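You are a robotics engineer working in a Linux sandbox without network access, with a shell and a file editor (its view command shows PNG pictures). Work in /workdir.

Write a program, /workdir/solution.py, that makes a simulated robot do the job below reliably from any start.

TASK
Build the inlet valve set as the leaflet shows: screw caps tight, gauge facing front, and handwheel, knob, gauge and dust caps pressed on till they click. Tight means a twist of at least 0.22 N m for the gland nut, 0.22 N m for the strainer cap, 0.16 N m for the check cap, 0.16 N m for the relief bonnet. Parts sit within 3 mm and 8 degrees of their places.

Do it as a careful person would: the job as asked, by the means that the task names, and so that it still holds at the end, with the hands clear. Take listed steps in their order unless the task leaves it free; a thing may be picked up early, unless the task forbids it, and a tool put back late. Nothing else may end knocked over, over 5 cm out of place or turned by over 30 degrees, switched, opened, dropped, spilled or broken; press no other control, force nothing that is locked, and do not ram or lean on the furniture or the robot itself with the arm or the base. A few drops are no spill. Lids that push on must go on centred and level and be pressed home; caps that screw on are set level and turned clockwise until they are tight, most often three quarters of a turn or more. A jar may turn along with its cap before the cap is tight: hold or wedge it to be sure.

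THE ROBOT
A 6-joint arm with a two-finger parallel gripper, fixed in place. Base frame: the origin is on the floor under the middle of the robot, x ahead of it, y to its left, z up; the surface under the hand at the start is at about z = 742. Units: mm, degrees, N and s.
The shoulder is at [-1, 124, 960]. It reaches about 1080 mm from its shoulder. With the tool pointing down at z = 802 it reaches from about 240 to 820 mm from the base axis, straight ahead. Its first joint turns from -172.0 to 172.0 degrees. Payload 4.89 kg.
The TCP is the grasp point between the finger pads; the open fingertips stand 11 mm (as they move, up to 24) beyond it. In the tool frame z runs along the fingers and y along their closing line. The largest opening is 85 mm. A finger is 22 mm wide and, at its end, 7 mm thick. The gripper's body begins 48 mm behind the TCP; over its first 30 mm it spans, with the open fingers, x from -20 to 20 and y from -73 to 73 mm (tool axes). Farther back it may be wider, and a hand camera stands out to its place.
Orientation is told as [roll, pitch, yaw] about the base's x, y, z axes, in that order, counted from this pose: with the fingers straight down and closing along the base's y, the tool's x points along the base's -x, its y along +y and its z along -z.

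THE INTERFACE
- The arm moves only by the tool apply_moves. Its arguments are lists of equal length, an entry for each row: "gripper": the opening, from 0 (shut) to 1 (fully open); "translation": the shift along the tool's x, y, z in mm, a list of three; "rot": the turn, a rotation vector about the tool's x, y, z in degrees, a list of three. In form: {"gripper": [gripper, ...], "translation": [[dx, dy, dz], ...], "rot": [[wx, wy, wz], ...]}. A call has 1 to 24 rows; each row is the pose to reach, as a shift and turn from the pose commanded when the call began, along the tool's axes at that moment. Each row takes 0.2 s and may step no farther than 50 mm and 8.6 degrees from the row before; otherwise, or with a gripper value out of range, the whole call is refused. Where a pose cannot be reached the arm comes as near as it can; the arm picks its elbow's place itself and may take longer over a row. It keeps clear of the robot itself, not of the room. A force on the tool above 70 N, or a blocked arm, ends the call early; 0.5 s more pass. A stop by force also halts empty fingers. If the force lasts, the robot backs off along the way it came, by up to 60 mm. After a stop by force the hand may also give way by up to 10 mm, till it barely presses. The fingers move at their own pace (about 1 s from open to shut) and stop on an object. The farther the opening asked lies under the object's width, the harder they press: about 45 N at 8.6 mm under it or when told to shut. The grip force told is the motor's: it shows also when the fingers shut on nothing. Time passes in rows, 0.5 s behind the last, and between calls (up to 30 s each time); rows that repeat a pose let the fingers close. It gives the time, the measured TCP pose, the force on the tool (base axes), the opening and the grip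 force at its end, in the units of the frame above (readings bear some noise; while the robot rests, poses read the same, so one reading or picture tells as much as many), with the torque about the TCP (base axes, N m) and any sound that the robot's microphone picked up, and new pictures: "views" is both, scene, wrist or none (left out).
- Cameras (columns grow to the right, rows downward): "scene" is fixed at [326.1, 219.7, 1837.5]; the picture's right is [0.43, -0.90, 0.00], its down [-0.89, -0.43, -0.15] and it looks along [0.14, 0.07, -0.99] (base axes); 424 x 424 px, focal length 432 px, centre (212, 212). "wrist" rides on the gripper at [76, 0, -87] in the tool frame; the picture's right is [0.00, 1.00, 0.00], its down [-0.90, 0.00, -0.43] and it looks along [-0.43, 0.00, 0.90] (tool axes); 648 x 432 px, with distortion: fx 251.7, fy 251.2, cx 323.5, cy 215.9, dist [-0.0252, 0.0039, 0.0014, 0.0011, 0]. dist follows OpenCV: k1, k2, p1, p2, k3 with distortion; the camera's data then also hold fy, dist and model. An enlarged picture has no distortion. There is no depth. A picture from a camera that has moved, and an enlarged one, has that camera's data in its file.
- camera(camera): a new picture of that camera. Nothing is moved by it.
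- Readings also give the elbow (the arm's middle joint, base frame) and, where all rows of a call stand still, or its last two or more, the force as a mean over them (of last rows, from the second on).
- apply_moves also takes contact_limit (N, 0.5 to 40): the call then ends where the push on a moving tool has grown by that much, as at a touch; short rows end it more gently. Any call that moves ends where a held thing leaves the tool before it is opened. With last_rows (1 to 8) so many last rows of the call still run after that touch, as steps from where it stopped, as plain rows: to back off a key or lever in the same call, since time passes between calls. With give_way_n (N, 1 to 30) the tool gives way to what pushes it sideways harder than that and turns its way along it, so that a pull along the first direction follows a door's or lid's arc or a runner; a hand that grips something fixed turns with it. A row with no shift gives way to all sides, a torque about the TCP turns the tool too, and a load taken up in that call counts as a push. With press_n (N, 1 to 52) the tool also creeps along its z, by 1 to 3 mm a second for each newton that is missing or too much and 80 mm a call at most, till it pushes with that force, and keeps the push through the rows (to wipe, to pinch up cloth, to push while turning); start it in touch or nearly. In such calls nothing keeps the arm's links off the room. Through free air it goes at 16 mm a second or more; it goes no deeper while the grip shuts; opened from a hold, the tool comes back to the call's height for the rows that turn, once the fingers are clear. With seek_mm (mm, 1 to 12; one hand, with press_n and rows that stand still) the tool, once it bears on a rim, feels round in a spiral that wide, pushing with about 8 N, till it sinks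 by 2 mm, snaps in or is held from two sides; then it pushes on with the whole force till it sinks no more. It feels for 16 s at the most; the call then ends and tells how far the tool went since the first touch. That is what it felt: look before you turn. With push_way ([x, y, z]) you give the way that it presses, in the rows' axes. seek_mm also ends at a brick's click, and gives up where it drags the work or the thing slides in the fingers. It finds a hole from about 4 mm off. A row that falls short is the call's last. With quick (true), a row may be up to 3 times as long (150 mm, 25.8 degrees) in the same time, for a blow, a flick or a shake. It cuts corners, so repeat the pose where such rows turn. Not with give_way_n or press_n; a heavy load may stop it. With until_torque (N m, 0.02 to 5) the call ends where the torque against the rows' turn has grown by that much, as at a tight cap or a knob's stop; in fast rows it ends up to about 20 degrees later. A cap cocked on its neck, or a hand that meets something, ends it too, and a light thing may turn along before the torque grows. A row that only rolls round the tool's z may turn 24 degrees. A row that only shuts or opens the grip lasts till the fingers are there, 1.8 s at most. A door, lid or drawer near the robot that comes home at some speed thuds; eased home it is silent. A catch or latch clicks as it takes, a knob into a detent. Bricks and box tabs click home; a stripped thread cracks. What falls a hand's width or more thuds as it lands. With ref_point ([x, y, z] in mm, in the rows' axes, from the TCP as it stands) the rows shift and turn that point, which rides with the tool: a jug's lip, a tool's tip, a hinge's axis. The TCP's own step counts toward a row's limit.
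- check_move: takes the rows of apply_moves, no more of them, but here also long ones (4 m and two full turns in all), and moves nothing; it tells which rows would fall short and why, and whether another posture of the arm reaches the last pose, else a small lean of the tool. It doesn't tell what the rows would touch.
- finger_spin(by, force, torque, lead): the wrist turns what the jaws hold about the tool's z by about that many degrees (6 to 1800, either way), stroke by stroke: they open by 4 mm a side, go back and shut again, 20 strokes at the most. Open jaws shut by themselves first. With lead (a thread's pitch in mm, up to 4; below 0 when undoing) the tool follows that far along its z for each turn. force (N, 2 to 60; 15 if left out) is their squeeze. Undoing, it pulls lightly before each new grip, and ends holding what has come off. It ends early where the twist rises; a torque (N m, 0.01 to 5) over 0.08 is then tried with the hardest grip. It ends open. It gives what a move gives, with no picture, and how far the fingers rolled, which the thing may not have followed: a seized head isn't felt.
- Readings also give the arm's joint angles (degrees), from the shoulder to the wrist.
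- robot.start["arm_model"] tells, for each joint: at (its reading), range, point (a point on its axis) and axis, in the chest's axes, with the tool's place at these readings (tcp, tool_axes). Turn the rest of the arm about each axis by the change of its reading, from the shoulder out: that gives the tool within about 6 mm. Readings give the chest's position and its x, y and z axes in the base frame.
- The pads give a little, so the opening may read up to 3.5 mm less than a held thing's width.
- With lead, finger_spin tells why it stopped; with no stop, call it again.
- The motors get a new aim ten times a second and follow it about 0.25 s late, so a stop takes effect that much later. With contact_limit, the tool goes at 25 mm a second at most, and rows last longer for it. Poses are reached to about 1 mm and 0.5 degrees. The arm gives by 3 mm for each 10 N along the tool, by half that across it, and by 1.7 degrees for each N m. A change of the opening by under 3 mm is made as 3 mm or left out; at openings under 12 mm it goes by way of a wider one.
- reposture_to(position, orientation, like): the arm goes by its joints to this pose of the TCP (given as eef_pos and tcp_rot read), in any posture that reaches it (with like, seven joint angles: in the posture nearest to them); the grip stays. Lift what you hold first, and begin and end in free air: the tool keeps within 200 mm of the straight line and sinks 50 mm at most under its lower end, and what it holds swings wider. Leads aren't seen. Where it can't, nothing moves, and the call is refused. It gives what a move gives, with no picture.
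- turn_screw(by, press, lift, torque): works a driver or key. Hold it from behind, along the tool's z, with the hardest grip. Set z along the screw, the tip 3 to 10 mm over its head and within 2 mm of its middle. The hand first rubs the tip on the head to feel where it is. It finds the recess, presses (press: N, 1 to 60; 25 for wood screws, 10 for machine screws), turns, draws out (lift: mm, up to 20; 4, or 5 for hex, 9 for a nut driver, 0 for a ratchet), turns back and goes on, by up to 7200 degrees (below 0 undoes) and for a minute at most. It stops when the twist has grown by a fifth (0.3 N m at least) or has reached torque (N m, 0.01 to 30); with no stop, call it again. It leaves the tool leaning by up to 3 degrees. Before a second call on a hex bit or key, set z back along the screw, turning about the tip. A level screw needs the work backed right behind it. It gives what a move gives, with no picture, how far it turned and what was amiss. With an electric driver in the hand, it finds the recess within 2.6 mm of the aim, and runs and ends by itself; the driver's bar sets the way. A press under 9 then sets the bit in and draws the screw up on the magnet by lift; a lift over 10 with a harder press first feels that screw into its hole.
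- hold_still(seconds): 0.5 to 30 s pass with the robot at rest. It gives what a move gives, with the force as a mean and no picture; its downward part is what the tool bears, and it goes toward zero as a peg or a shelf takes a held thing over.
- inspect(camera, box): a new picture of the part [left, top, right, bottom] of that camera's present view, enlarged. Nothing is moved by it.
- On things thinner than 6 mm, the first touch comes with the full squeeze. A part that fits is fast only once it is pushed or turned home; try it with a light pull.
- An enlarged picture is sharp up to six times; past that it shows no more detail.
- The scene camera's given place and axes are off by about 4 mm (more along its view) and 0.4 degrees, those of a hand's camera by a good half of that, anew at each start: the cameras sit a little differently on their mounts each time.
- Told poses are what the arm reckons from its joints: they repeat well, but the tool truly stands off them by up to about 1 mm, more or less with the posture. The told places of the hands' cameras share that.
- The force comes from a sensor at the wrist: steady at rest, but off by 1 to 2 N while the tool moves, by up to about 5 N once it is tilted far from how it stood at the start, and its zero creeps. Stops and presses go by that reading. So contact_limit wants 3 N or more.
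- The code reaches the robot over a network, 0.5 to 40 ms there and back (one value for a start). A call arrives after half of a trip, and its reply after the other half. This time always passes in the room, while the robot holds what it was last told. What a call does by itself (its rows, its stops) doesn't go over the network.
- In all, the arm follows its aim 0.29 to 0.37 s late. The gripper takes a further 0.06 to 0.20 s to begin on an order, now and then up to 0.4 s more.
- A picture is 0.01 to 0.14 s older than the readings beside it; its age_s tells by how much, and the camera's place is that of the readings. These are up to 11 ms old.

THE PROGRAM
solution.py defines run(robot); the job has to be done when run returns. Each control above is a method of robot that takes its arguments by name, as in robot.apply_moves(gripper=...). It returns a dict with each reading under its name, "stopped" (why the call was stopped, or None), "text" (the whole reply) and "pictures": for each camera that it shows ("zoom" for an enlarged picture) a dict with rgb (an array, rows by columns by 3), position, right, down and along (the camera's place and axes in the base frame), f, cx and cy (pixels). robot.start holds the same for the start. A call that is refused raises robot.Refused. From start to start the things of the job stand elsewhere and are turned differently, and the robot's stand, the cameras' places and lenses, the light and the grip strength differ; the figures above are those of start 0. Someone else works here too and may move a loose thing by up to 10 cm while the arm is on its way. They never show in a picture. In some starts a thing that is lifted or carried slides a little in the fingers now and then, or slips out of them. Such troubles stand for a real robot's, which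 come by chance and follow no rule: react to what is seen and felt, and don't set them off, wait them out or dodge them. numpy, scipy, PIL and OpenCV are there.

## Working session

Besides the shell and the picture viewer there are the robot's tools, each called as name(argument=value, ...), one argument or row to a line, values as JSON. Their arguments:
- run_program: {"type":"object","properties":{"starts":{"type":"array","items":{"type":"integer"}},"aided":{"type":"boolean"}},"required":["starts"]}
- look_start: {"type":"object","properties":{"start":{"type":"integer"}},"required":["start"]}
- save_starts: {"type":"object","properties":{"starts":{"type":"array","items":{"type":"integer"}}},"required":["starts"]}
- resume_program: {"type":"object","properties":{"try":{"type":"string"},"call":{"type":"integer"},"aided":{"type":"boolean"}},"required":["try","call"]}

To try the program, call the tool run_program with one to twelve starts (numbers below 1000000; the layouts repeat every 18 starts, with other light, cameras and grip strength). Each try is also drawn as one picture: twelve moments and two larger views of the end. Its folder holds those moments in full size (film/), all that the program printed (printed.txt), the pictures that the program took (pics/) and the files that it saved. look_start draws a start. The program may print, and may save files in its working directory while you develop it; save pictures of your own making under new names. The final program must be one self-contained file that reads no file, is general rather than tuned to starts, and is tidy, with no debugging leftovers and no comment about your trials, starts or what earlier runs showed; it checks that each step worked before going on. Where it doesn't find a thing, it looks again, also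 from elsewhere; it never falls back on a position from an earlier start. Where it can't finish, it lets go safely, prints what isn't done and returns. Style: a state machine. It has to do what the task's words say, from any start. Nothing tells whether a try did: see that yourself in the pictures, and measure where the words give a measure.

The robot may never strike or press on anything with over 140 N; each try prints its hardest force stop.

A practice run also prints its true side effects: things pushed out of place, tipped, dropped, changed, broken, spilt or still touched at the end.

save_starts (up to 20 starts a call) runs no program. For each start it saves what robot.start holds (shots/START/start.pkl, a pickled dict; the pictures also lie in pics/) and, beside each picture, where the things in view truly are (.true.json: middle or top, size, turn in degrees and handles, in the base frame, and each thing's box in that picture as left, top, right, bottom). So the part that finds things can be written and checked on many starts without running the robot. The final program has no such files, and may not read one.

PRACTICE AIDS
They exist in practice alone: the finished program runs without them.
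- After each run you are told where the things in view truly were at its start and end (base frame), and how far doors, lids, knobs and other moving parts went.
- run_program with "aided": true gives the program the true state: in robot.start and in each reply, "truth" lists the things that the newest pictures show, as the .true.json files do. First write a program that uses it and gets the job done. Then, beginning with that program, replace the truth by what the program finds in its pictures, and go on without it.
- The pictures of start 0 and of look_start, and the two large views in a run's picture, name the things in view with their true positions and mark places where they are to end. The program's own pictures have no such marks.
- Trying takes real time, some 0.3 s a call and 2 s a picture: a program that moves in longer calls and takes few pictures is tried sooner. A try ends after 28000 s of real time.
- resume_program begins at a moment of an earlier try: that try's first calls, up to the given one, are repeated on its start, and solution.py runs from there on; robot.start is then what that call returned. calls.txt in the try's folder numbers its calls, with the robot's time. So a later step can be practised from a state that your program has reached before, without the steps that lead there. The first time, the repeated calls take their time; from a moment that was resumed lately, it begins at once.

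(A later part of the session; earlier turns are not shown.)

View /workdir/pics/m.png

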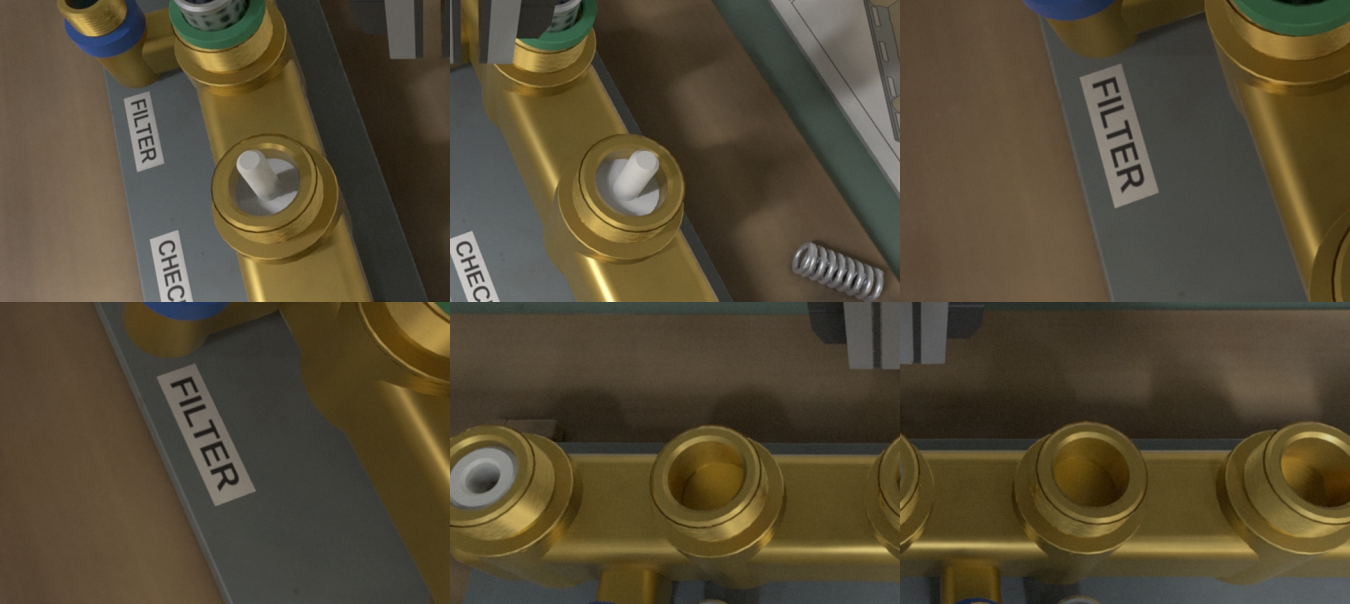

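```bash
cd /workdir && ls && wc -l src/* && cat build | head -60 && ls runs 2>/dev/null | tail -20; ls -d */ 
```

```text
__pycache__
build
dev
pics
py
runs
shots
show
solution.py
src
start0
tr
  101 src/a_geom.py
  141 src/b_shape.py
  118 src/c_parts.py
  180 src/d_view.py
  378 src/e_find.py
  218 src/f_arm.py
  214 src/g_plan.py
  204 src/h_fitter.py
  308 src/i_job.py
 1862 total
#!/usr/bin/env python3
"""build [final] [stop=STATE:part] [resume=run:STATE:part[:k]] [hook=file]"""
import sys,glob,pickle,zlib,base64
o=dict((a.split('=',1)+[''])[:2] for a in sys.argv[1:])
s=''.join(open(f).read() for f in sorted(glob.glob('/workdir/src/*.py')))
if 'final' not in o:
    s+=open('/workdir/dev/proxy.py').read()+open('/workdir/dev/trace.py').read()
    if 'stop' in o: s+='_STOP=%r\n'%(tuple(o['stop'].split(':')),)
    if 'resume' in o:
        run,st,part,*k=o['resume'].split(':'); notes=pickle.load(open(f'/workdir/runs/{run}/log.pkl','rb'))[1]
        n=[n for n in notes if n[0]=='state' and n[2]==st and n[3]==part][int(k[0]) if k else 0]
        s+='_RESUME=%r\n'%base64.b64encode(zlib.compress(pickle.dumps((o.get('as',st),n[4])))); print('call',n[1])
    if 'hook' in o: s+=open(o['hook']).read()
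compile(s,'x','exec'); open('/workdir/solution.py','w').write(s)
015_start12
015_start4
015_start5
016_start12
016_start4
016_start5
017_start4
017_start5
018_start0
018_start1
018_start3
018_start6
018_start7
018_start9
019_start10
019_start14
019_start16
019_start17
019_start3
019_start7
__pycache__/
dev/
pics/
runs/
shots/
src/
start0/
```

```bash
cd /workdir && cat src/a_geom.py src/b_shape.py src/c_parts.py
```

```text
"""Builds the inlet valve set as its leaflet shows.

The job is a state machine (class Job, at the end of this file). It finds the board, calibrates
the wrist camera on the valve body and surveys the loose parts. Then it goes through the leaflet's
steps: locate a part, stand it up if need be, pick it, measure it in the fingers, fit it, verify it.
Lengths are in mm, angles in degrees, forces in N and torques in N m.
"""
import enum
import functools
import itertools
from dataclasses import dataclass, field, replace

import cv2
import numpy as np
from scipy import ndimage
from scipy.spatial.transform import Rotation

# ---------------------------------------------------------------------------------- geometry

X, Y, Z = np.eye(3)
DOWN = np.diag([-1.0, 1.0, -1.0])


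def unit(vector):
    vector = np.asarray(vector, float)
    return vector / np.maximum(np.linalg.norm(vector, axis=-1, keepdims=True), 1e-9)


def length(vector):
    return np.linalg.norm(vector, axis=-1)


def turn(rotvec):
    """The matrix of a rotation vector."""
    return cv2.Rodrigues(np.radians(np.asarray(rotvec, float)))[0]


def rotvec(matrix):
    return Rotation.from_matrix(matrix).as_rotvec(degrees=True)


def angle_between(a, b):
    return np.degrees(np.arctan2(length(np.cross(a, b)), np.dot(a, b)))


def swing(a, b):
    """The least rotation that takes direction a to direction b."""
    return turn(unit(np.cross(a, b) + 1e-9 * X) * angle_between(a, b))


def heading(vector):
    return np.degrees(np.arctan2(vector[1], vector[0]))


def wrap(angle):
    return (angle + 180.0) % 360.0 - 180.0


class Pose:
    """A rigid transform: place p and axes R."""

    def __init__(self, p=(0, 0, 0), R=None):
        self.p = np.array(p, float)
        self.R = np.eye(3) if R is None else np.array(R, float)

    def __matmul__(self, other):
        return Pose(self(other.p), self.R @ other.R)

    def __call__(self, points):
        return np.asarray(points, float) @ self.R.T + self.p

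    @property
    def axis(self):
        return self.R[:, 2]

    def inverse(self):
        return Pose(-self.p @ self.R, self.R.T)

    def local(self, points):
        return (np.asarray(points, float) - self.p) @ self.R

    def shifted(self, offset):
        return Pose(self.p + offset, self.R)

    def turned(self, rotation, pivot):
        return Pose(pivot + rotation @ (self.p - pivot), rotation @ self.R)

    def nudged(self, change):
        """This pose shifted by change[:3] and turned by change[3:], in its own axes."""
        return self @ Pose(change[:3], turn(change[3:]))


def similar(pose, other, tolerance):
    """Whether a small thing would lie within about the tolerance of itself in the two poses."""
    return length(pose.p - other.p) + 20 * np.abs(pose.R - other.R).max() < tolerance


def corners(low, high):
    return np.array(list(itertools.product(*zip(low, high))), float)


# ------------------------------------------------------------------------------------ shapes

RING = np.array([turn(angle * Z) @ X for angle in range(0, 360, 18)])


class Solid:
    """A body of revolution, given by its closed profile of (radius, height) corners."""

    CELL = 0.1

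    def __init__(self, profile, pose=None):
        self.profile = np.array(profile, float)
        self.pose = pose or Pose()
        self.low = self.profile[:, 1].min() - 1
        self.radius, self.top = self.profile.max(0)
        cells = np.round((self.profile - [0, self.low]) / self.CELL).astype(np.int32)
        section = cv2.fillPoly(np.zeros(cells.max(0)[::-1] + 10, np.uint8), [cells], 1)
        self.section = cv2.erode(section, np.ones((5, 5), np.uint8)) > 0

    def contains(self, points):
        """Which of the points (in the solid's own axes) lie in the material."""
        rows = np.clip((points[..., 2] - self.low) / self.CELL + 0.5, 0, self.section.shape[0] - 1)
        columns = np.minimum(np.hypot(points[..., 0], points[..., 1]) / self.CELL + 0.5, self.section.shape[1] - 1)
        return self.section[rows.astype(int), columns.astype(int)]

    def encloses(self, points):
        """Which of the points lie within the solid's outer skin."""
        points = self.pose.local(points)
        radii, heights = self.profile[:self.profile[:, 1].argmax() + 1].T
        return length(points[:, :2]) < np.interp(points[:, 2], heights, radii, left=0, right=0)

    def hides(self, points, eye):
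        """Which of the points this solid hides from the eye."""
        points, eye = self.pose.local(points), self.pose.local(eye)
        rays = unit(eye - points)
        middle = (self.low + self.top) / 2 * Z
        bound = np.hypot(self.radius, self.top - middle[2])
        nearest = ((middle - points) * rays).sum(1)
        near = (length(points + nearest[:, None] * rays - middle) < bound) & (nearest > -bound)
        steps = np.maximum(nearest[near, None] - bound, 0) + np.arange(0.6, 2 * bound, 1.2)
        hidden = np.zeros(len(points), bool)
        hidden[near] = self.contains(points[near, None] + steps[..., None] * rays[near, None]).any(1)
        return hidden

    def edges(self, eye, spacing):
        """Points and tangents on the rims, and on the outline as seen from the eye."""
        eye = self.pose.local(eye)
        points, tangents = [], []
        for (r, z), (next_r, next_z) in zip(self.profile, np.roll(self.profile, -1, 0)):
            if r > 0:
                around = np.linspace(0, 2 * np.pi, int(2 * np.pi * r / spacing) + 4, endpoint=False)
                cos, sin = np.cos(around), np.sin(around)
                points.append(np.column_stack([r * cos, r * sin, np.full_like(cos, z)]))
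                tangents.append(np.column_stack([-sin, cos, 0 * cos]))
            if next_z - z < 2.4 or r == 0:
                continue
            grazing = (r + (eye[2] - z) * (next_r - r) / (next_z - z)) / max(np.hypot(*eye[:2]), 1e-6)
            for side in (-1, 1) if abs(grazing) < 0.9 else ():
                around = np.arctan2(eye[1], eye[0]) + side * np.arccos(grazing)
                outward = np.array([np.cos(around), np.sin(around), 0])
                start, end = r * outward + z * Z, next_r * outward + next_z * Z
                count = int(length(np.cross(end - start, unit(eye))) / spacing * 1.5) + 1
                points.append(start + (np.arange(count)[:, None] + 0.5) / count * (end - start))
                tangents.append(np.tile(unit(end - start), (count, 1)))
        return self.pose(np.vstack(points)), np.vstack(tangents) @ self.pose.R.T

    def surface(self):
        """Points spread over the faces, off their edges."""
        rings = []
        for start, end in zip(self.profile, np.roll(self.profile, -1, 0)):
            inner = np.linspace(start, end, int(length(end - start) / 2.5) + 2)[1:-1]
            rings += [r * RING + z * Z for r, z in inner if r > 0]
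        return self.pose(np.vstack(rings))

    def hulls(self):
        """Convex sets of points that together fill the solid's outline."""
        return [self.pose(np.vstack([r * RING + z * Z, next_r * RING + next_z * Z]))
                for (r, z), (next_r, next_z) in zip(self.profile, self.profile[1:]) if next_z > z and r > 0]


class Shape:
    """A thing made of solids. If it is patterned, changes of brightness say little about its edges."""

    def __init__(self, *solids, patterned=False):
        self.solids, self.patterned = solids, patterned
        self.hulls = [hull for solid in solids for hull in solid.hulls()]
        self.skin = np.vstack(self.hulls)
        self.surface = np.vstack([solid.surface() for solid in solids])
        self.bulk = np.vstack([self.skin * [share, share, 1] for share in (1, 0.75, 0.5, 0.25, 0)])
        self.height = self.skin[:, 2].max()
        self.radius = length(self.skin[:, :2]).max()
        self.middle = self.height / 2 * Z
        self.bound = length(self.skin - self.middle).max()
        self.round = len(solids) == 1
        self.bore = solids[0].profile[:, 0].min() * RING

    def hides(self, points, eye):
        return np.any([solid.hides(points, eye) for solid in self.solids], 0)

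    def edges(self, eye, spacing):
        """Points and tangents on the edges that show from the eye."""
        points, tangents = map(np.vstack, zip(*(solid.edges(eye, spacing) for solid in self.solids)))
        seen = ~self.hides(points, eye)
        return points[seen], tangents[seen]

    def waists(self):
        """The stretches that jaws can take: lowest and highest point, width, and the direction of closing."""
        if not self.round:
            dial = self.solids[-1]
            centre = dial.pose.p[2]
            return [(centre - 15, centre + 15, 2 * dial.top, Y), (centre - 4, centre + 4, 2 * dial.radius, X)]
        profile = self.solids[0].profile
        return [(z, next_z, r + next_r, Y) for (r, z), (next_r, next_z) in zip(profile, profile[1:])
                if next_z - z > min(7, self.height / 2) and abs(next_r - r) < 0.6]

    def sides(self):
        """The tilts of the axis at which the shape can lie on its side."""
        outline = cv2.convexHull(np.float32(self.skin[:, 1:]))[:, 0]
        spans = np.roll(outline, -1, 0) - outline
        tilts = wrap(-np.degrees(np.arctan2(spans[:, 1], spans[:, 0])))
        return [tilt for tilt, span in zip(tilts, length(spans))
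                if 70 < abs(tilt) < 115 and span > 0.2 * self.height and (tilt > 0 or not self.round)]

    def resting(self, axes, spot):
        """The pose with these axes that rests on a level surface, with its middle over the spot."""
        return Pose(spot - [*(axes @ self.middle)[:2], (self.skin @ axes[2]).min()], axes)


def overlap(shape, pose, other, place):
    """Whether two posed shapes take up much the same room."""
    def share_within(inner, inner_pose, outer, outer_pose):
        points = outer_pose.local(inner_pose(inner.middle + 0.7 * (inner.surface - inner.middle)))
        return np.any([solid.encloses(points) for solid in outer.solids], 0).mean()

    return max(share_within(shape, pose, other, place), share_within(other, place, shape, pose)) > 0.15


def lathe(*profile, **looks):
    return Shape(Solid(profile), **looks)


# ------------------------------------------------------------------- the kit and the leaflet

PORTS = {name: np.array([66.0 * k, 0, 0]) for k, name in enumerate(("stop", "filter", "check", "relief", "gauge"), -2)}
NIPPLES = {"inlet": np.array([-99.0, -46, 0]), "drain": np.array([99.0, -46, 0])}
SITES = {**PORTS, **NIPPLES}
PORT_TOP = 66.0
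PORT = lathe((20.6, 49), (20.1, 50.3), (15.5, 50.3), (16.2, 52.3), (16.2, 64.3), (14.7, 66), (12.2, 66),
             (10.9, 64.5), (10.9, 46))
NIPPLE = lathe((14.3, 34), (14.1, 42.5), (10.3, 42.5), (10.4, 54.5), (8.9, 56), (6.7, 56), (6.7, 42.5))
BODY = Shape(*(Solid((PORT if name in PORTS else NIPPLE).solids[0].profile, Pose(at)) for name, at in SITES.items()))


def tube(inner, outer, height, chamfer, **looks):
    return lathe((inner + chamfer, 0), (outer - chamfer, 0), (outer, chamfer), (outer, height - chamfer),
                 (outer - chamfer, height), (inner + chamfer, height), (inner, height - chamfer), (inner, chamfer),
                 **looks)


def plunger(height):
    return lathe((0, 0), (9.2, 0), (10.35, 2), (10.35, 10), (4, 10), (4, height - 2), (2.8, height), (0, height))


def screw_cap(*crown):
    return lathe((17, 0), (19.7, 0), *crown)


SHAPES = dict(
    bush=tube(4.9, 10.3, 16, 1.1),
    basket=lathe((0, 0), (9.3, 0), (10.35, 1.1), (10.35, 32.9), (9.3, 34), (8.2, 34), (8.2, 2), (0, 2)),
    poppet=plunger(34), piston=plunger(52),
    spindle=lathe((0, 0), (2.8, 0), (4.2, 2), (4.2, 8), (9.2, 8), (10.2, 9.2), (10.2, 20), (4.9, 20), (4.9, 43.8),
                  (3.4, 44.2), (3.4, 50.6), (2.6, 52), (0, 52)),
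    seal=lathe((11, 0), (15.8, 0), (15.8, 4.7), (11, 4.7)),
    cspring=lathe((4.5, 0), (6.7, 0), (6.7, 27.5), (4.5, 27.5), patterned=True),
    rspring=tube(4.3, 8.1, 32.8, 1.3, patterned=True),
    collar=tube(4.85, 10, 8.1, 0.7),
    nut=screw_cap((19.9, 27.2), (18.9, 28.4), (5.6, 28.4), (5.4, 26), (17, 24)),
    scap=screw_cap((19.7, 22.2), (15.2, 22.4), (15.2, 33.8), (14, 36.7), (0, 36.7),
                   (0, 34), (12, 34), (12, 19), (17, 19)),
    ccap=screw_cap((19.8, 18.2), (13.1, 18.3), (13, 37.1), (12, 38.7), (0, 38.7),
                   (0, 35), (10, 35), (10, 14), (17, 14)),
    bonnet=screw_cap((19.7, 18.5), (15, 18.7), (15, 53.2), (14, 54.5), (4.7, 54.5), (4.7, 61.9), (3.2, 63.5),
                     (0, 63.5), (0, 50), (11, 50), (11, 14), (17, 14)),
    wheel=lathe((4, 0), (20.6, 0), (21.1, 9), (20.7, 10.1), (0, 14), (0, 9), (4, 9)),
    knob=lathe((4, 0), (16.6, 0), (17, 9.8), (14.5, 15.7), (0, 16), (0, 9), (4, 9)),
    gauge=Shape(Solid([(0, 0), (9, 0), (10.3, 1.5), (10.3, 16), (15.2, 16), (15.2, 21), (14.2, 23), (6, 23),
                       (6, 32), (0, 32)]),
                Solid([(0, -11.2), (23.2, -11.2), (25, -9.5), (25, 9.7), (22.2, 11), (0, 11)],
                      Pose([0, 0, 56], turn(90 * X)))),
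    dust=lathe((11, 0), (13.2, 0), (13.2, 17), (12.2, 18), (0, 18), (0, 15), (11, 15)),
)

# Hues as redness and yellowness (see View.tones), from how they show in glare to how they show in shade.
WOOD, TABLE, PLATE = ((0.16, 0.26), (0.25, 0.55)), ((-0.14, -0.02), (-0.07, 0.09)), ((-0.04, -0.03), (-0.02, 0.01))
GREY, BRASS = ((0.01, -0.02), (0.06, 0.14)), ((0.09, 0.4), (0.33, 1.45))
ORANGE, YELLOW = ((0.27, 0.42), (0.7, 1.6)), ((0.07, 0.55), (0.25, 2.0))
GREEN, BLUE, RED = ((-0.26, 0.05), (-0.9, 0.2)), ((-0.2, -0.36), (-0.67, -1.3)), ((0.25, 0.13), (1.4, 0.8))
USUAL_WOOD = np.array([0.2, 0.35])
# The range of a grey part's log brightness against the wood.
WHITE, STEEL, BLACK, ANY_SHADE = (0.4, 9), (-0.15, 0.9), (-9, 0), (-9, 9)


@dataclass(eq=False)
class Part:
    """A part of the kit, with its place in the leaflet and what is known of it so far."""

    name: str
    shape: Shape
    hues: tuple
    site: str
    seat: float  # height of its foot over the board once it is fitted
    tip: float  # height of the fingertips over its foot when it is taken from above
    onto: str = None  # the part that it has to be centred on, if that isn't the body
    torque: float = 0.0  # the twist at which it is tight, if it screws on
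    clicks: bool = False
    snug: bool = False  # whether it hugs the part that it goes onto, and has to be slid down
    reversible: bool = False
    shade: tuple = ANY_SHADE
    stands: bool = True  # whether it can safely be stood on the bench
    pose: Pose = None
    fastened: bool = False
    done: bool = False
    setbacks: int = 0
    misses: list = field(default_factory=list)  # where a close look didn't bear out a sighting
    fumbles: list = field(default_factory=list)  # the tool poses at which picking it has failed

    @property
    def allowance(self):
        """How far over its seat it may stand when it has been put in, but not yet fastened."""
        return 15.0 if self.snug else 8.0 if self.torque else 3.5 if self.clicks else 2.5


def leaflet():
    """The parts in the order in which the leaflet fits them."""
    S = SHAPES
    return [
        Part("seat bush", S["bush"], (GREY,), "stop", 48, 10, reversible=True, shade=WHITE),
        Part("strainer basket", S["basket"], (GREY,), "filter", 48, 22, shade=STEEL),
        Part("check poppet", S["poppet"], (GREY,), "check", 48, 21, shade=WHITE),
        Part("relief piston", S["piston"], (ORANGE,), "relief", 48, 32),
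        Part("tap spindle", S["spindle"], (BRASS,), "stop", 56, 28, stands=False),
        Part("filter seal", S["seal"], (GREEN,), "filter", 66, 1, "strainer basket", snug=True, reversible=True),
        Part("gauge seal", S["seal"], (GREEN,), "gauge", 66, 1, reversible=True),
        Part("check spring", S["cspring"], (GREY,), "check", 58, 13, "check poppet", reversible=True, shade=STEEL),
        Part("relief spring", S["rspring"], (YELLOW,), "relief", 58, 16, "relief piston", reversible=True),
        Part("spring collar", S["collar"], (BRASS,), "relief", 91, 1.5, "relief piston", reversible=True),
        Part("gland nut", S["nut"], (BRASS,), "stop", 51.3, 11, torque=0.22),
        Part("strainer cap", S["scap"], (GREY,), "filter", 51.3, 24, torque=0.22, shade=BLACK),
        Part("check cap", S["ccap"], (GREY,), "check", 51.3, 21, torque=0.16, shade=STEEL),
        Part("relief bonnet", S["bonnet"], (BRASS,), "relief", 51.3, 30, torque=0.16),
        Part("handwheel", S["wheel"], (BLUE,), "stop", 99.6, 1.5, "gland nut", clicks=True),
        Part("test knob", S["knob"], (RED,), "relief", 106.5, 2, "relief bonnet", clicks=True),
        Part("pressure gauge", S["gauge"], (GREY, BRASS), "gauge", 55.2, 48, clicks=True),
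        Part("blue dust cap", S["dust"], (BLUE,), "inlet", 42.7, 5, clicks=True),
        Part("red dust cap", S["dust"], (RED,), "drain", 42.7, 5, clicks=True),
    ]
```

```bash
cd /workdir && cat src/d_view.py src/f_arm.py
```

```text
# ----------------------------------------------------------------------- pictures and fitting


def fingertip(gap):
    """How far the fingertips stand beyond the TCP at an opening: they swing on links."""
    return np.sqrt(57.5 ** 2 - (gap / 2 - 5.5) ** 2) - 33.3


def finger_boxes(gap):
    """The fingers and their links as boxes (low and high corner) in the tool's axes."""
    half, tip = gap / 2, fingertip(gap)
    boxes = [((-11, half, tip - 38), (11, half + 7.5, tip)),
             ((-11, half + 2, tip - 38), (11, half + 12, tip - 18)),
             ((-14, half + 1, tip - 50), (14, half + 21, tip - 32)),
             ((-20, 0.6 * half, -80), (20, max(half + 31, 62), tip - 50))]
    mirror = np.array([1, -1, 1])
    return [np.sort(np.array(box) * side, 0) for box in boxes for side in (1, mirror)]


def tool_pose(reply):
    return Pose(reply["eef_pos"], Rotation.from_euler("xyz", reply["tcp_rot"], degrees=True).as_matrix() @ DOWN)


class View:
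    """A picture with its camera's pose and lens, and the hand as it stood in it."""

    def __init__(self, picture, mount=np.zeros(6), tool=None, gap=85.0):
        axes = np.column_stack([picture["right"], picture["down"], picture["along"]])
        self.told = Pose(picture["position"], Rotation.from_matrix(axes).as_matrix())
        self.pose = self.told.nudged(mount)
        self.focal = np.array([picture["f"], picture.get("fy", picture["f"])])
        self.centre = np.array([picture["cx"], picture["cy"]]) - 0.5
        self.radial = picture["dist"][:2] if "dist" in picture else None
        self.rgb, self.tool, self.gap = picture["rgb"], tool, gap
        self.size = np.array(self.rgb.shape[1::-1])
        self.blurred = {}

    def tones(self, blur):
        """Log brightness, redness and yellowness; the last two hardly change in shadows."""
        if blur not in self.blurred:
            red, green, blue = cv2.split(np.log(cv2.GaussianBlur(self.rgb.astype(np.float32), (0, 0), blur) + 6))
            self.blurred[blur] = cv2.merge([(red + green + blue) / 3, red - green, (red + green) / 2 - blue])
        return self.blurred[blur]

    def hues(self, cast):
        """Redness and yellowness without the camera's colour cast, as one index for each pixel."""
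        steps = np.uint16(np.clip((self.tones(0.8)[..., 1:] - np.float32(cast)) * 50 + 128.5, 0, 255))
        return steps[..., 0] * 256 + steps[..., 1]

    def project(self, points, pose=None):
        local = (pose or self.pose).local(points)
        flat = local[..., :2] / np.maximum(local[..., 2:], 1.0)
        if self.radial is not None:
            square = np.minimum((flat ** 2).sum(-1, keepdims=True), 4.0)
            flat = flat * (1 + self.radial[0] * square + self.radial[1] * square ** 2)
        return flat * self.focal + self.centre

    def scale(self, point):
        """Pixels for each mm at a point."""
        return self.focal[0] / max(self.pose.local(point)[2], 1.0)

    def blur(self, point):
        """The smoothing that suits edges at a point."""
        return 1.3 if self.scale(point) > 5 else 0.8

    def sees(self, points, margin=3):
        """Which of the points are in the picture and not behind a finger."""
        pixels = self.project(points)
        seen = ((pixels > margin) & (pixels < self.size - 1 - margin)).all(-1)
        if self.tool is not None:
            eye = self.tool.local(self.pose.p)
            rays = self.tool.local(points[seen]) - eye + 1e-9
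            free = np.ones(len(rays), bool)
            for low, high in finger_boxes(self.gap):
                ends = (low - 0.7 - eye) / rays, (high + 0.7 - eye) / rays
                enter, leave = np.minimum(*ends).max(1), np.maximum(*ends).min(1)
                free &= (enter > leave) | (enter > 1) | (leave < 0)
            seen[seen] = free
        return seen

    def shows(self, points, covers):
        """Which of the points are seen, and hidden by none of the covers (each a thing and its pose)."""
        seen = self.sees(points)
        for cover, place in covers:
            seen &= ~cover.hides(place.local(points), place.local(self.pose.p))
        return seen


def sample(image, pixels):
    pixels = np.float32(pixels)
    return cv2.remap(image, pixels[..., 0], pixels[..., 1], cv2.INTER_LINEAR, borderMode=cv2.BORDER_REPLICATE)


class Trace:
    """The edges of a posed shape in one view, with the picture's edges found across each of their points."""

    def __init__(self, view, shape, pose, reach, covers=()):
        self.view = view
        self.scale = view.scale(pose(shape.middle))
        points, tangents = shape.edges(pose.local(view.pose.p), max(0.9, 3.5 / self.scale))
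        seen = view.shows(pose(points), covers)
        self.points = points[seen]
        if not seen.any():
            return
        self.pixels = view.project(pose(self.points))
        along = unit(view.project(pose(self.points + 0.1 * tangents[seen])) - self.pixels)
        self.normals = along[:, ::-1] * [1, -1]
        half = int(reach * self.scale) + 3
        across = np.arange(-half - 1, half + 2)
        line = self.pixels[:, None] + across[:, None] * self.normals[:, None]
        blur = view.blur(pose.p)
        tones = sum(sample(view.tones(blur), line + k * blur * along[:, None]) for k in (-1.5, 0, 1.5)) / 3
        emphasis = np.float32([0.1, 1.5, 1.1] if shape.patterned else [1, 1.6, 1.3])
        slope = length((tones[:, 2:] - tones[:, :-2]) * emphasis) * blur
        before, peak, after = slope[:, :-2], slope[:, 1:-1], slope[:, 2:]
        self.strength = ((peak > before) & (peak >= after)) * peak ** 2 / (peak ** 2 + 0.08 ** 2)
        self.offsets = across[2:-2] + np.clip((after - before) / (2 * (2 * peak - before - after) + 1e-9), -1, 1)

    def match(self, moved, width):
        """For points moved across by some pixels: the offset of the edge near each, and how firm it is."""
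        width = np.hypot(width * self.scale, 0.6)
        weights = self.strength * np.exp(-0.5 * ((self.offsets - moved[:, None]) / width) ** 2)
        total = weights.sum(1) + 1e-9
        return (weights * self.offsets).sum(1) / total, np.minimum(total, 1.0)

    def firmness(self):
        """How firm the picture's edge is right at each of the points."""
        return self.match(np.zeros(len(self.points)), 0.3)[1] if len(self.points) else np.zeros(0)


def align(shape, views, place, slack, widths, covers=(), camera=None):
    """Finds the change, each entry within about its slack, that lays the shape's edges on those in the views.

    place(change) gives the shape's pose and camera(change, view) that of a camera. The edges are
    sought within each of the widths in turn. Returns the change and the share of edges found.
    """
    slack = np.asarray(slack, float)
    free = np.diag(slack)[slack > 0]
    amount = np.zeros(len(free))
    share = 0.0
    for width in widths:
        change = amount @ free
        for view in views if camera else ():
            view.pose = camera(change, view)
        traces = [Trace(view, shape, place(change), 3 * width, covers) for view in views]
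        traces = [trace for trace in traces if len(trace.points) > 5]
        if not traces:
            return change, 0.0
        trials = [(trial, place(trial)) for trial in change + 1e-3 * free]
        slopes = []
        for trace in traces:
            pixels = [trace.view.project(pose(trace.points), camera and camera(trial, trace.view))
                      for trial, pose in trials]
            slopes.append(1e3 * ((np.array(pixels) - trace.pixels) * trace.normals).sum(2).T)
        step = np.zeros(len(free))
        for narrowing in np.linspace(1.0, 0.6, 8):
            normal, target, found = np.eye(len(free)), -amount, []
            for trace, slope in zip(traces, slopes):
                offsets, firmness = trace.match(slope @ step, width * narrowing)
                weights = firmness / (9 * ((width * trace.scale) ** 2 + 0.4))
                normal = normal + slope.T @ (slope * weights[:, None])
                target = target + slope.T @ (weights * offsets)
                found.append(firmness)
            step = np.linalg.solve(normal, target)
        amount = amount + step
        share = np.concatenate(found).mean()
    return amount @ free, share


def fit(shape, views, pose, slack, widths=(1.5, 0.8, 0.4, 0.2), axes=np.eye(3), covers=()):
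    """Refines a pose; slack limits its shifts along and turns about the axes. Also gives the share of edges found."""
    pivot = pose(shape.middle)

    def place(change):
        return pose.turned(turn(axes @ change[3:]), pivot).shifted(axes @ change[:3])

    change, share = align(shape, views, place, slack, widths, covers)
    return place(change), share


# --------------------------------------------------------------------------------- the robot


class Setback(Exception):
    """Something didn't go as planned; the job recovers and tries again."""


class Slip(Setback):
    """The robot has felt a thing leave its fingers."""


class Wrist:
    """How the arm and its wrist stand for a place of the TCP and a direction of the fingers."""

    SHOULDER = np.array([60.0, 0, 960])
    UPPER_ARM, FOREARM = 425, 392

    def __init__(self, place, direction):
        self.direction = direction
        centre = place - 242 * direction
        outward = (centre - self.SHOULDER) * [1, 1, 0]
        self.radius, self.outward = length(outward), unit(outward)
        side = turn((90 - np.degrees(np.arcsin(min(134 / self.radius, 1)))) * Z) @ self.outward
        self.inward = unit(np.cross(side, direction))
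        self.housings = centre + np.array([0 * Z, 100 * self.inward, 100 * self.inward - 134 * side])
        self.stretch = length(self.housings[2] - self.SHOULDER)

    def cramped(self):
        """Whether the arm would fold up too tightly, or lean back toward the robot's mast."""
        cosine = (self.UPPER_ARM ** 2 + self.stretch ** 2 - self.FOREARM ** 2) / (2 * self.UPPER_ARM * self.stretch)
        backward = np.degrees(np.arccos(min(cosine, 1))) - angle_between(self.housings[2] - self.SHOULDER, Z)
        return self.radius < 265 or self.stretch < 160 or backward > 14

    def spin(self, axes):
        """The last joint's angle for these axes of the tool."""
        return np.degrees(np.arctan2(-axes[:, 1] @ self.inward, axes[:, 0] @ self.inward))

    def axes(self, spin):
        return np.column_stack([self.inward, np.cross(self.direction, self.inward), self.direction]) @ turn(spin * Z)


def spin_of(tool):
    return Wrist(tool.p, tool.axis).spin(tool.R)


def reachable(tool):
    wrist = Wrist(tool.p, tool.axis)
    return wrist.stretch < 790 and abs(wrist.spin(tool.R)) < 168 and not wrist.cramped()


def uncramped(tool):
    """The tool pose, taken as far from the robot as the arm needs."""
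    while (wrist := Wrist(tool.p, tool.axis)).cramped():
        tool = tool.shifted(4 * wrist.outward)
    return tool


def between(start, goal, shares):
    """Tool poses on the straight way between two, turning the way that the last joint allows."""
    first, last = spin_of(start), spin_of(goal)
    lean = rotvec(swing(start.axis, goal.axis))
    places = [start.p + share * (goal.p - start.p) for share in shares]
    return [Pose(place, Wrist(place, turn(share * lean) @ start.axis).axes(first + share * (last - first)))
            for place, share in zip(places, shares)]


def waypoints(poses):
    """A chain of tool poses, filled in with small steps."""
    way = [poses[0]]
    for start, goal in zip(poses, poses[1:]):
        count = max(length(goal.p - start.p) / 15, abs(spin_of(goal) - spin_of(start)) / 8,
                    angle_between(start.axis, goal.axis) / 3)
        way += between(start, goal, np.linspace(0, 1, int(count) + 2)[1:])
    return way


def paced(poses, stride):
    """Rows along a chain of tool poses that start and end gently, and rise or sink at half the pace."""
    def effort(start, goal):
        turned = max(length(rotvec(goal.R @ start.R.T)), abs(spin_of(goal) - spin_of(start)))
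        return max(length((goal.p - start.p) * [1, 1, 2]) / stride, turned / 7, 1e-6)

    way = waypoints(poses)
    marks = np.cumsum([0, *map(effort, way, way[1:])])
    speeds = np.convolve(np.ones(int(marks[-1]) + 1), np.ones(3))
    places = np.interp(np.cumsum(speeds)[:-1] / speeds.sum() * marks[-1], marks, np.arange(len(way)))
    return [between(way[int(place)], way[int(place) + 1], [place % 1])[0] for place in places] + [way[-1]] * 2


class Arm:
    """Moves the tool to poses in the base frame and keeps the newest readings."""

    WIDEST = 85.0
    GIVE = 0.45  # mm for each N of a downward push

    def __init__(self, robot):
        self.robot = robot
        self.clicked = False
        self.read(robot.start)
        self.aim = self.pose
        self.opening = min(self.gap, self.WIDEST)

    def read(self, reply):
        self.pose = tool_pose(reply)
        self.gap = reply["finger_gap"]
        self.force = np.array(reply["ft_force"])
        self.clicked |= any(sound in str(reply.get("heard")) for sound in ("snap", "click"))
        return reply

    def rest(self, seconds):
        self.read(self.robot.hold_still(seconds=seconds))

    def follow(self, poses, **options):
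        """Runs rows of poses; tells why they were stopped, if they were."""
        for first in range(0, len(poses), 24):
            batch = poses[first:first + 24]
            steps, unloaded = [self.aim.inverse() @ pose for pose in batch], self.force
            stopped = self.read(self.robot.apply_moves(
                gripper=[float(self.opening / self.WIDEST)] * len(steps), translation=[step.p.tolist() for step in steps],
                rot=[rotvec(step.R).tolist() for step in steps], **options))["stopped"]
            self.aim = self.pose if stopped else batch[-1]
            if "press_n" in options:
                self.aim = self.pose.shifted(self.GIVE * (unloaded - self.force) * Z)
            if stopped and "left the tool" in stopped:
                raise Slip("the part slipped out of the fingers")
            if stopped:
                return stopped
            if length(self.pose.p - self.aim.p) > 8 + 0.7 * length(self.force):
                self.aim = self.pose
                raise Setback("a pose is out of reach")
        return None

    def move(self, *goals, stride=40):
        """Goes through the goals in free air and comes to rest."""
        stopped = self.follow(paced([self.aim, *goals], stride))
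        if stopped:
            raise Setback(f"a move was {stopped}")
        # Rows are relative, so the aim as reckoned here has to be kept from drifting off the true one.
        self.aim = between(self.aim, self.pose, [0.5])[0]

    def settle(self, *goals):
        """Goes through goals near by, and takes out what the joints' friction leaves it short sideways."""
        self.move(*goals, stride=15)
        for _ in range(3):
            error = (goals[-1].p - self.pose.p) * [1, 1, 0]
            if length(error) > 0.65:
                self.follow([self.aim.shifted(error)] * 2)

    def feel(self, rise, limit=4.0, stride=2.5):
        """Goes straight up or down until the force has changed by the limit; tells whether it has."""
        start = self.aim
        heights = np.linspace(0, rise, int(abs(rise) / stride) + 2)[1:]
        for leg in np.array_split(heights, len(heights) // 22 + 1):
            stopped = self.follow([start.shifted(height * Z) for height in [*leg, leg[-1], leg[-1]]], contact_limit=limit)
            if stopped:
                if "row's line" in stopped:
                    self.aim = start.shifted((self.pose.p - start.p) * Z)
                return True
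        return False

    def grip(self, opening):
        self.opening = float(np.clip(opening, 0, self.WIDEST))
        self.follow([self.aim] * 3)

    def seek(self, force):
        """Feels round for the way in while pushing down."""
        self.follow([self.aim] * 6, press_n=force, seek_mm=4, push_way=(-Z @ self.aim.R).tolist())

    def screw(self, angle, torque):
        """Turns what is between the jaws stroke by stroke; tells whether the twist has reached the torque."""
        reply = self.read(self.robot.finger_spin(by=angle, force=25, torque=torque, lead=float(np.sign(angle)) * 1.7))
        self.aim, self.opening = self.pose, min(self.gap, self.WIDEST)
        return "rose to the torque" in str(reply["stopped"])


class Eye:
    """The wrist camera."""

    def __init__(self, arm):
        self.arm = arm
        self.mount = np.zeros(6)
        self.wide = View(arm.robot.start["pictures"]["wrist"])
        self.on_tool = arm.pose.inverse() @ self.wide.told

    def view(self, picture):
        return View(picture, self.mount, self.arm.pose, self.arm.gap)

    def glance(self):
        return self.view(self.arm.robot.camera(camera="wrist")["pictures"]["wrist"])

    def enlarged(self, box):
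        return self.arm.robot.inspect(camera="wrist", box=[int(side) for side in box])["pictures"]["zoom"]

    def panorama(self):
        """All that shows ahead of the fingers, pieced together from enlarged pictures."""
        tiles = [self.enlarged((left, top, left + 232, top + 155)) for top in (0, 140) for left in (0, 208, 416)]
        whole = dict(tiles[0], cx=tiles[0]["cx"] - 12, cy=tiles[0]["cy"] - 22)
        total = np.zeros((780, 1750, 4), np.float32)
        for tile in tiles:
            weight = np.outer(*(np.bartlett(count) ** 3 for count in tile["rgb"].shape[:2]))[..., None]
            scale = whole["f"] / tile["f"]
            shift = [whole[centre] - 0.5 - scale * (tile[centre] - 0.5) for centre in ("cx", "cy")]
            total += cv2.warpAffine(np.float32(np.dstack([tile["rgb"] * weight, weight])),
                                    np.column_stack([scale * np.eye(2), shift]), total.shape[1::-1])
        return self.view(dict(whole, rgb=np.uint8(total[..., :3] / np.maximum(total[..., 3:], 1e-20) + 0.5)))

    def zoom(self, points):
        """An enlarged view that holds the points."""
        pixels = self.wide.project(points, self.arm.pose @ self.on_tool.nudged(self.mount))
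        low, high = np.clip([pixels.min(0), pixels.max(0)], 0, self.wide.size)
        half = np.maximum((high - low) / 2, 34)
        centre = np.clip((low + high) / 2, half, self.wide.size - half)
        return self.view(self.enlarged(np.round([*(centre - half), *(centre + half)])))

    def close_up(self, shape, pose, margin):
        return self.zoom((pose(shape.skin[::3])[:, None] + margin * np.vstack([np.eye(3), -np.eye(3)])).reshape(-1, 3))
```

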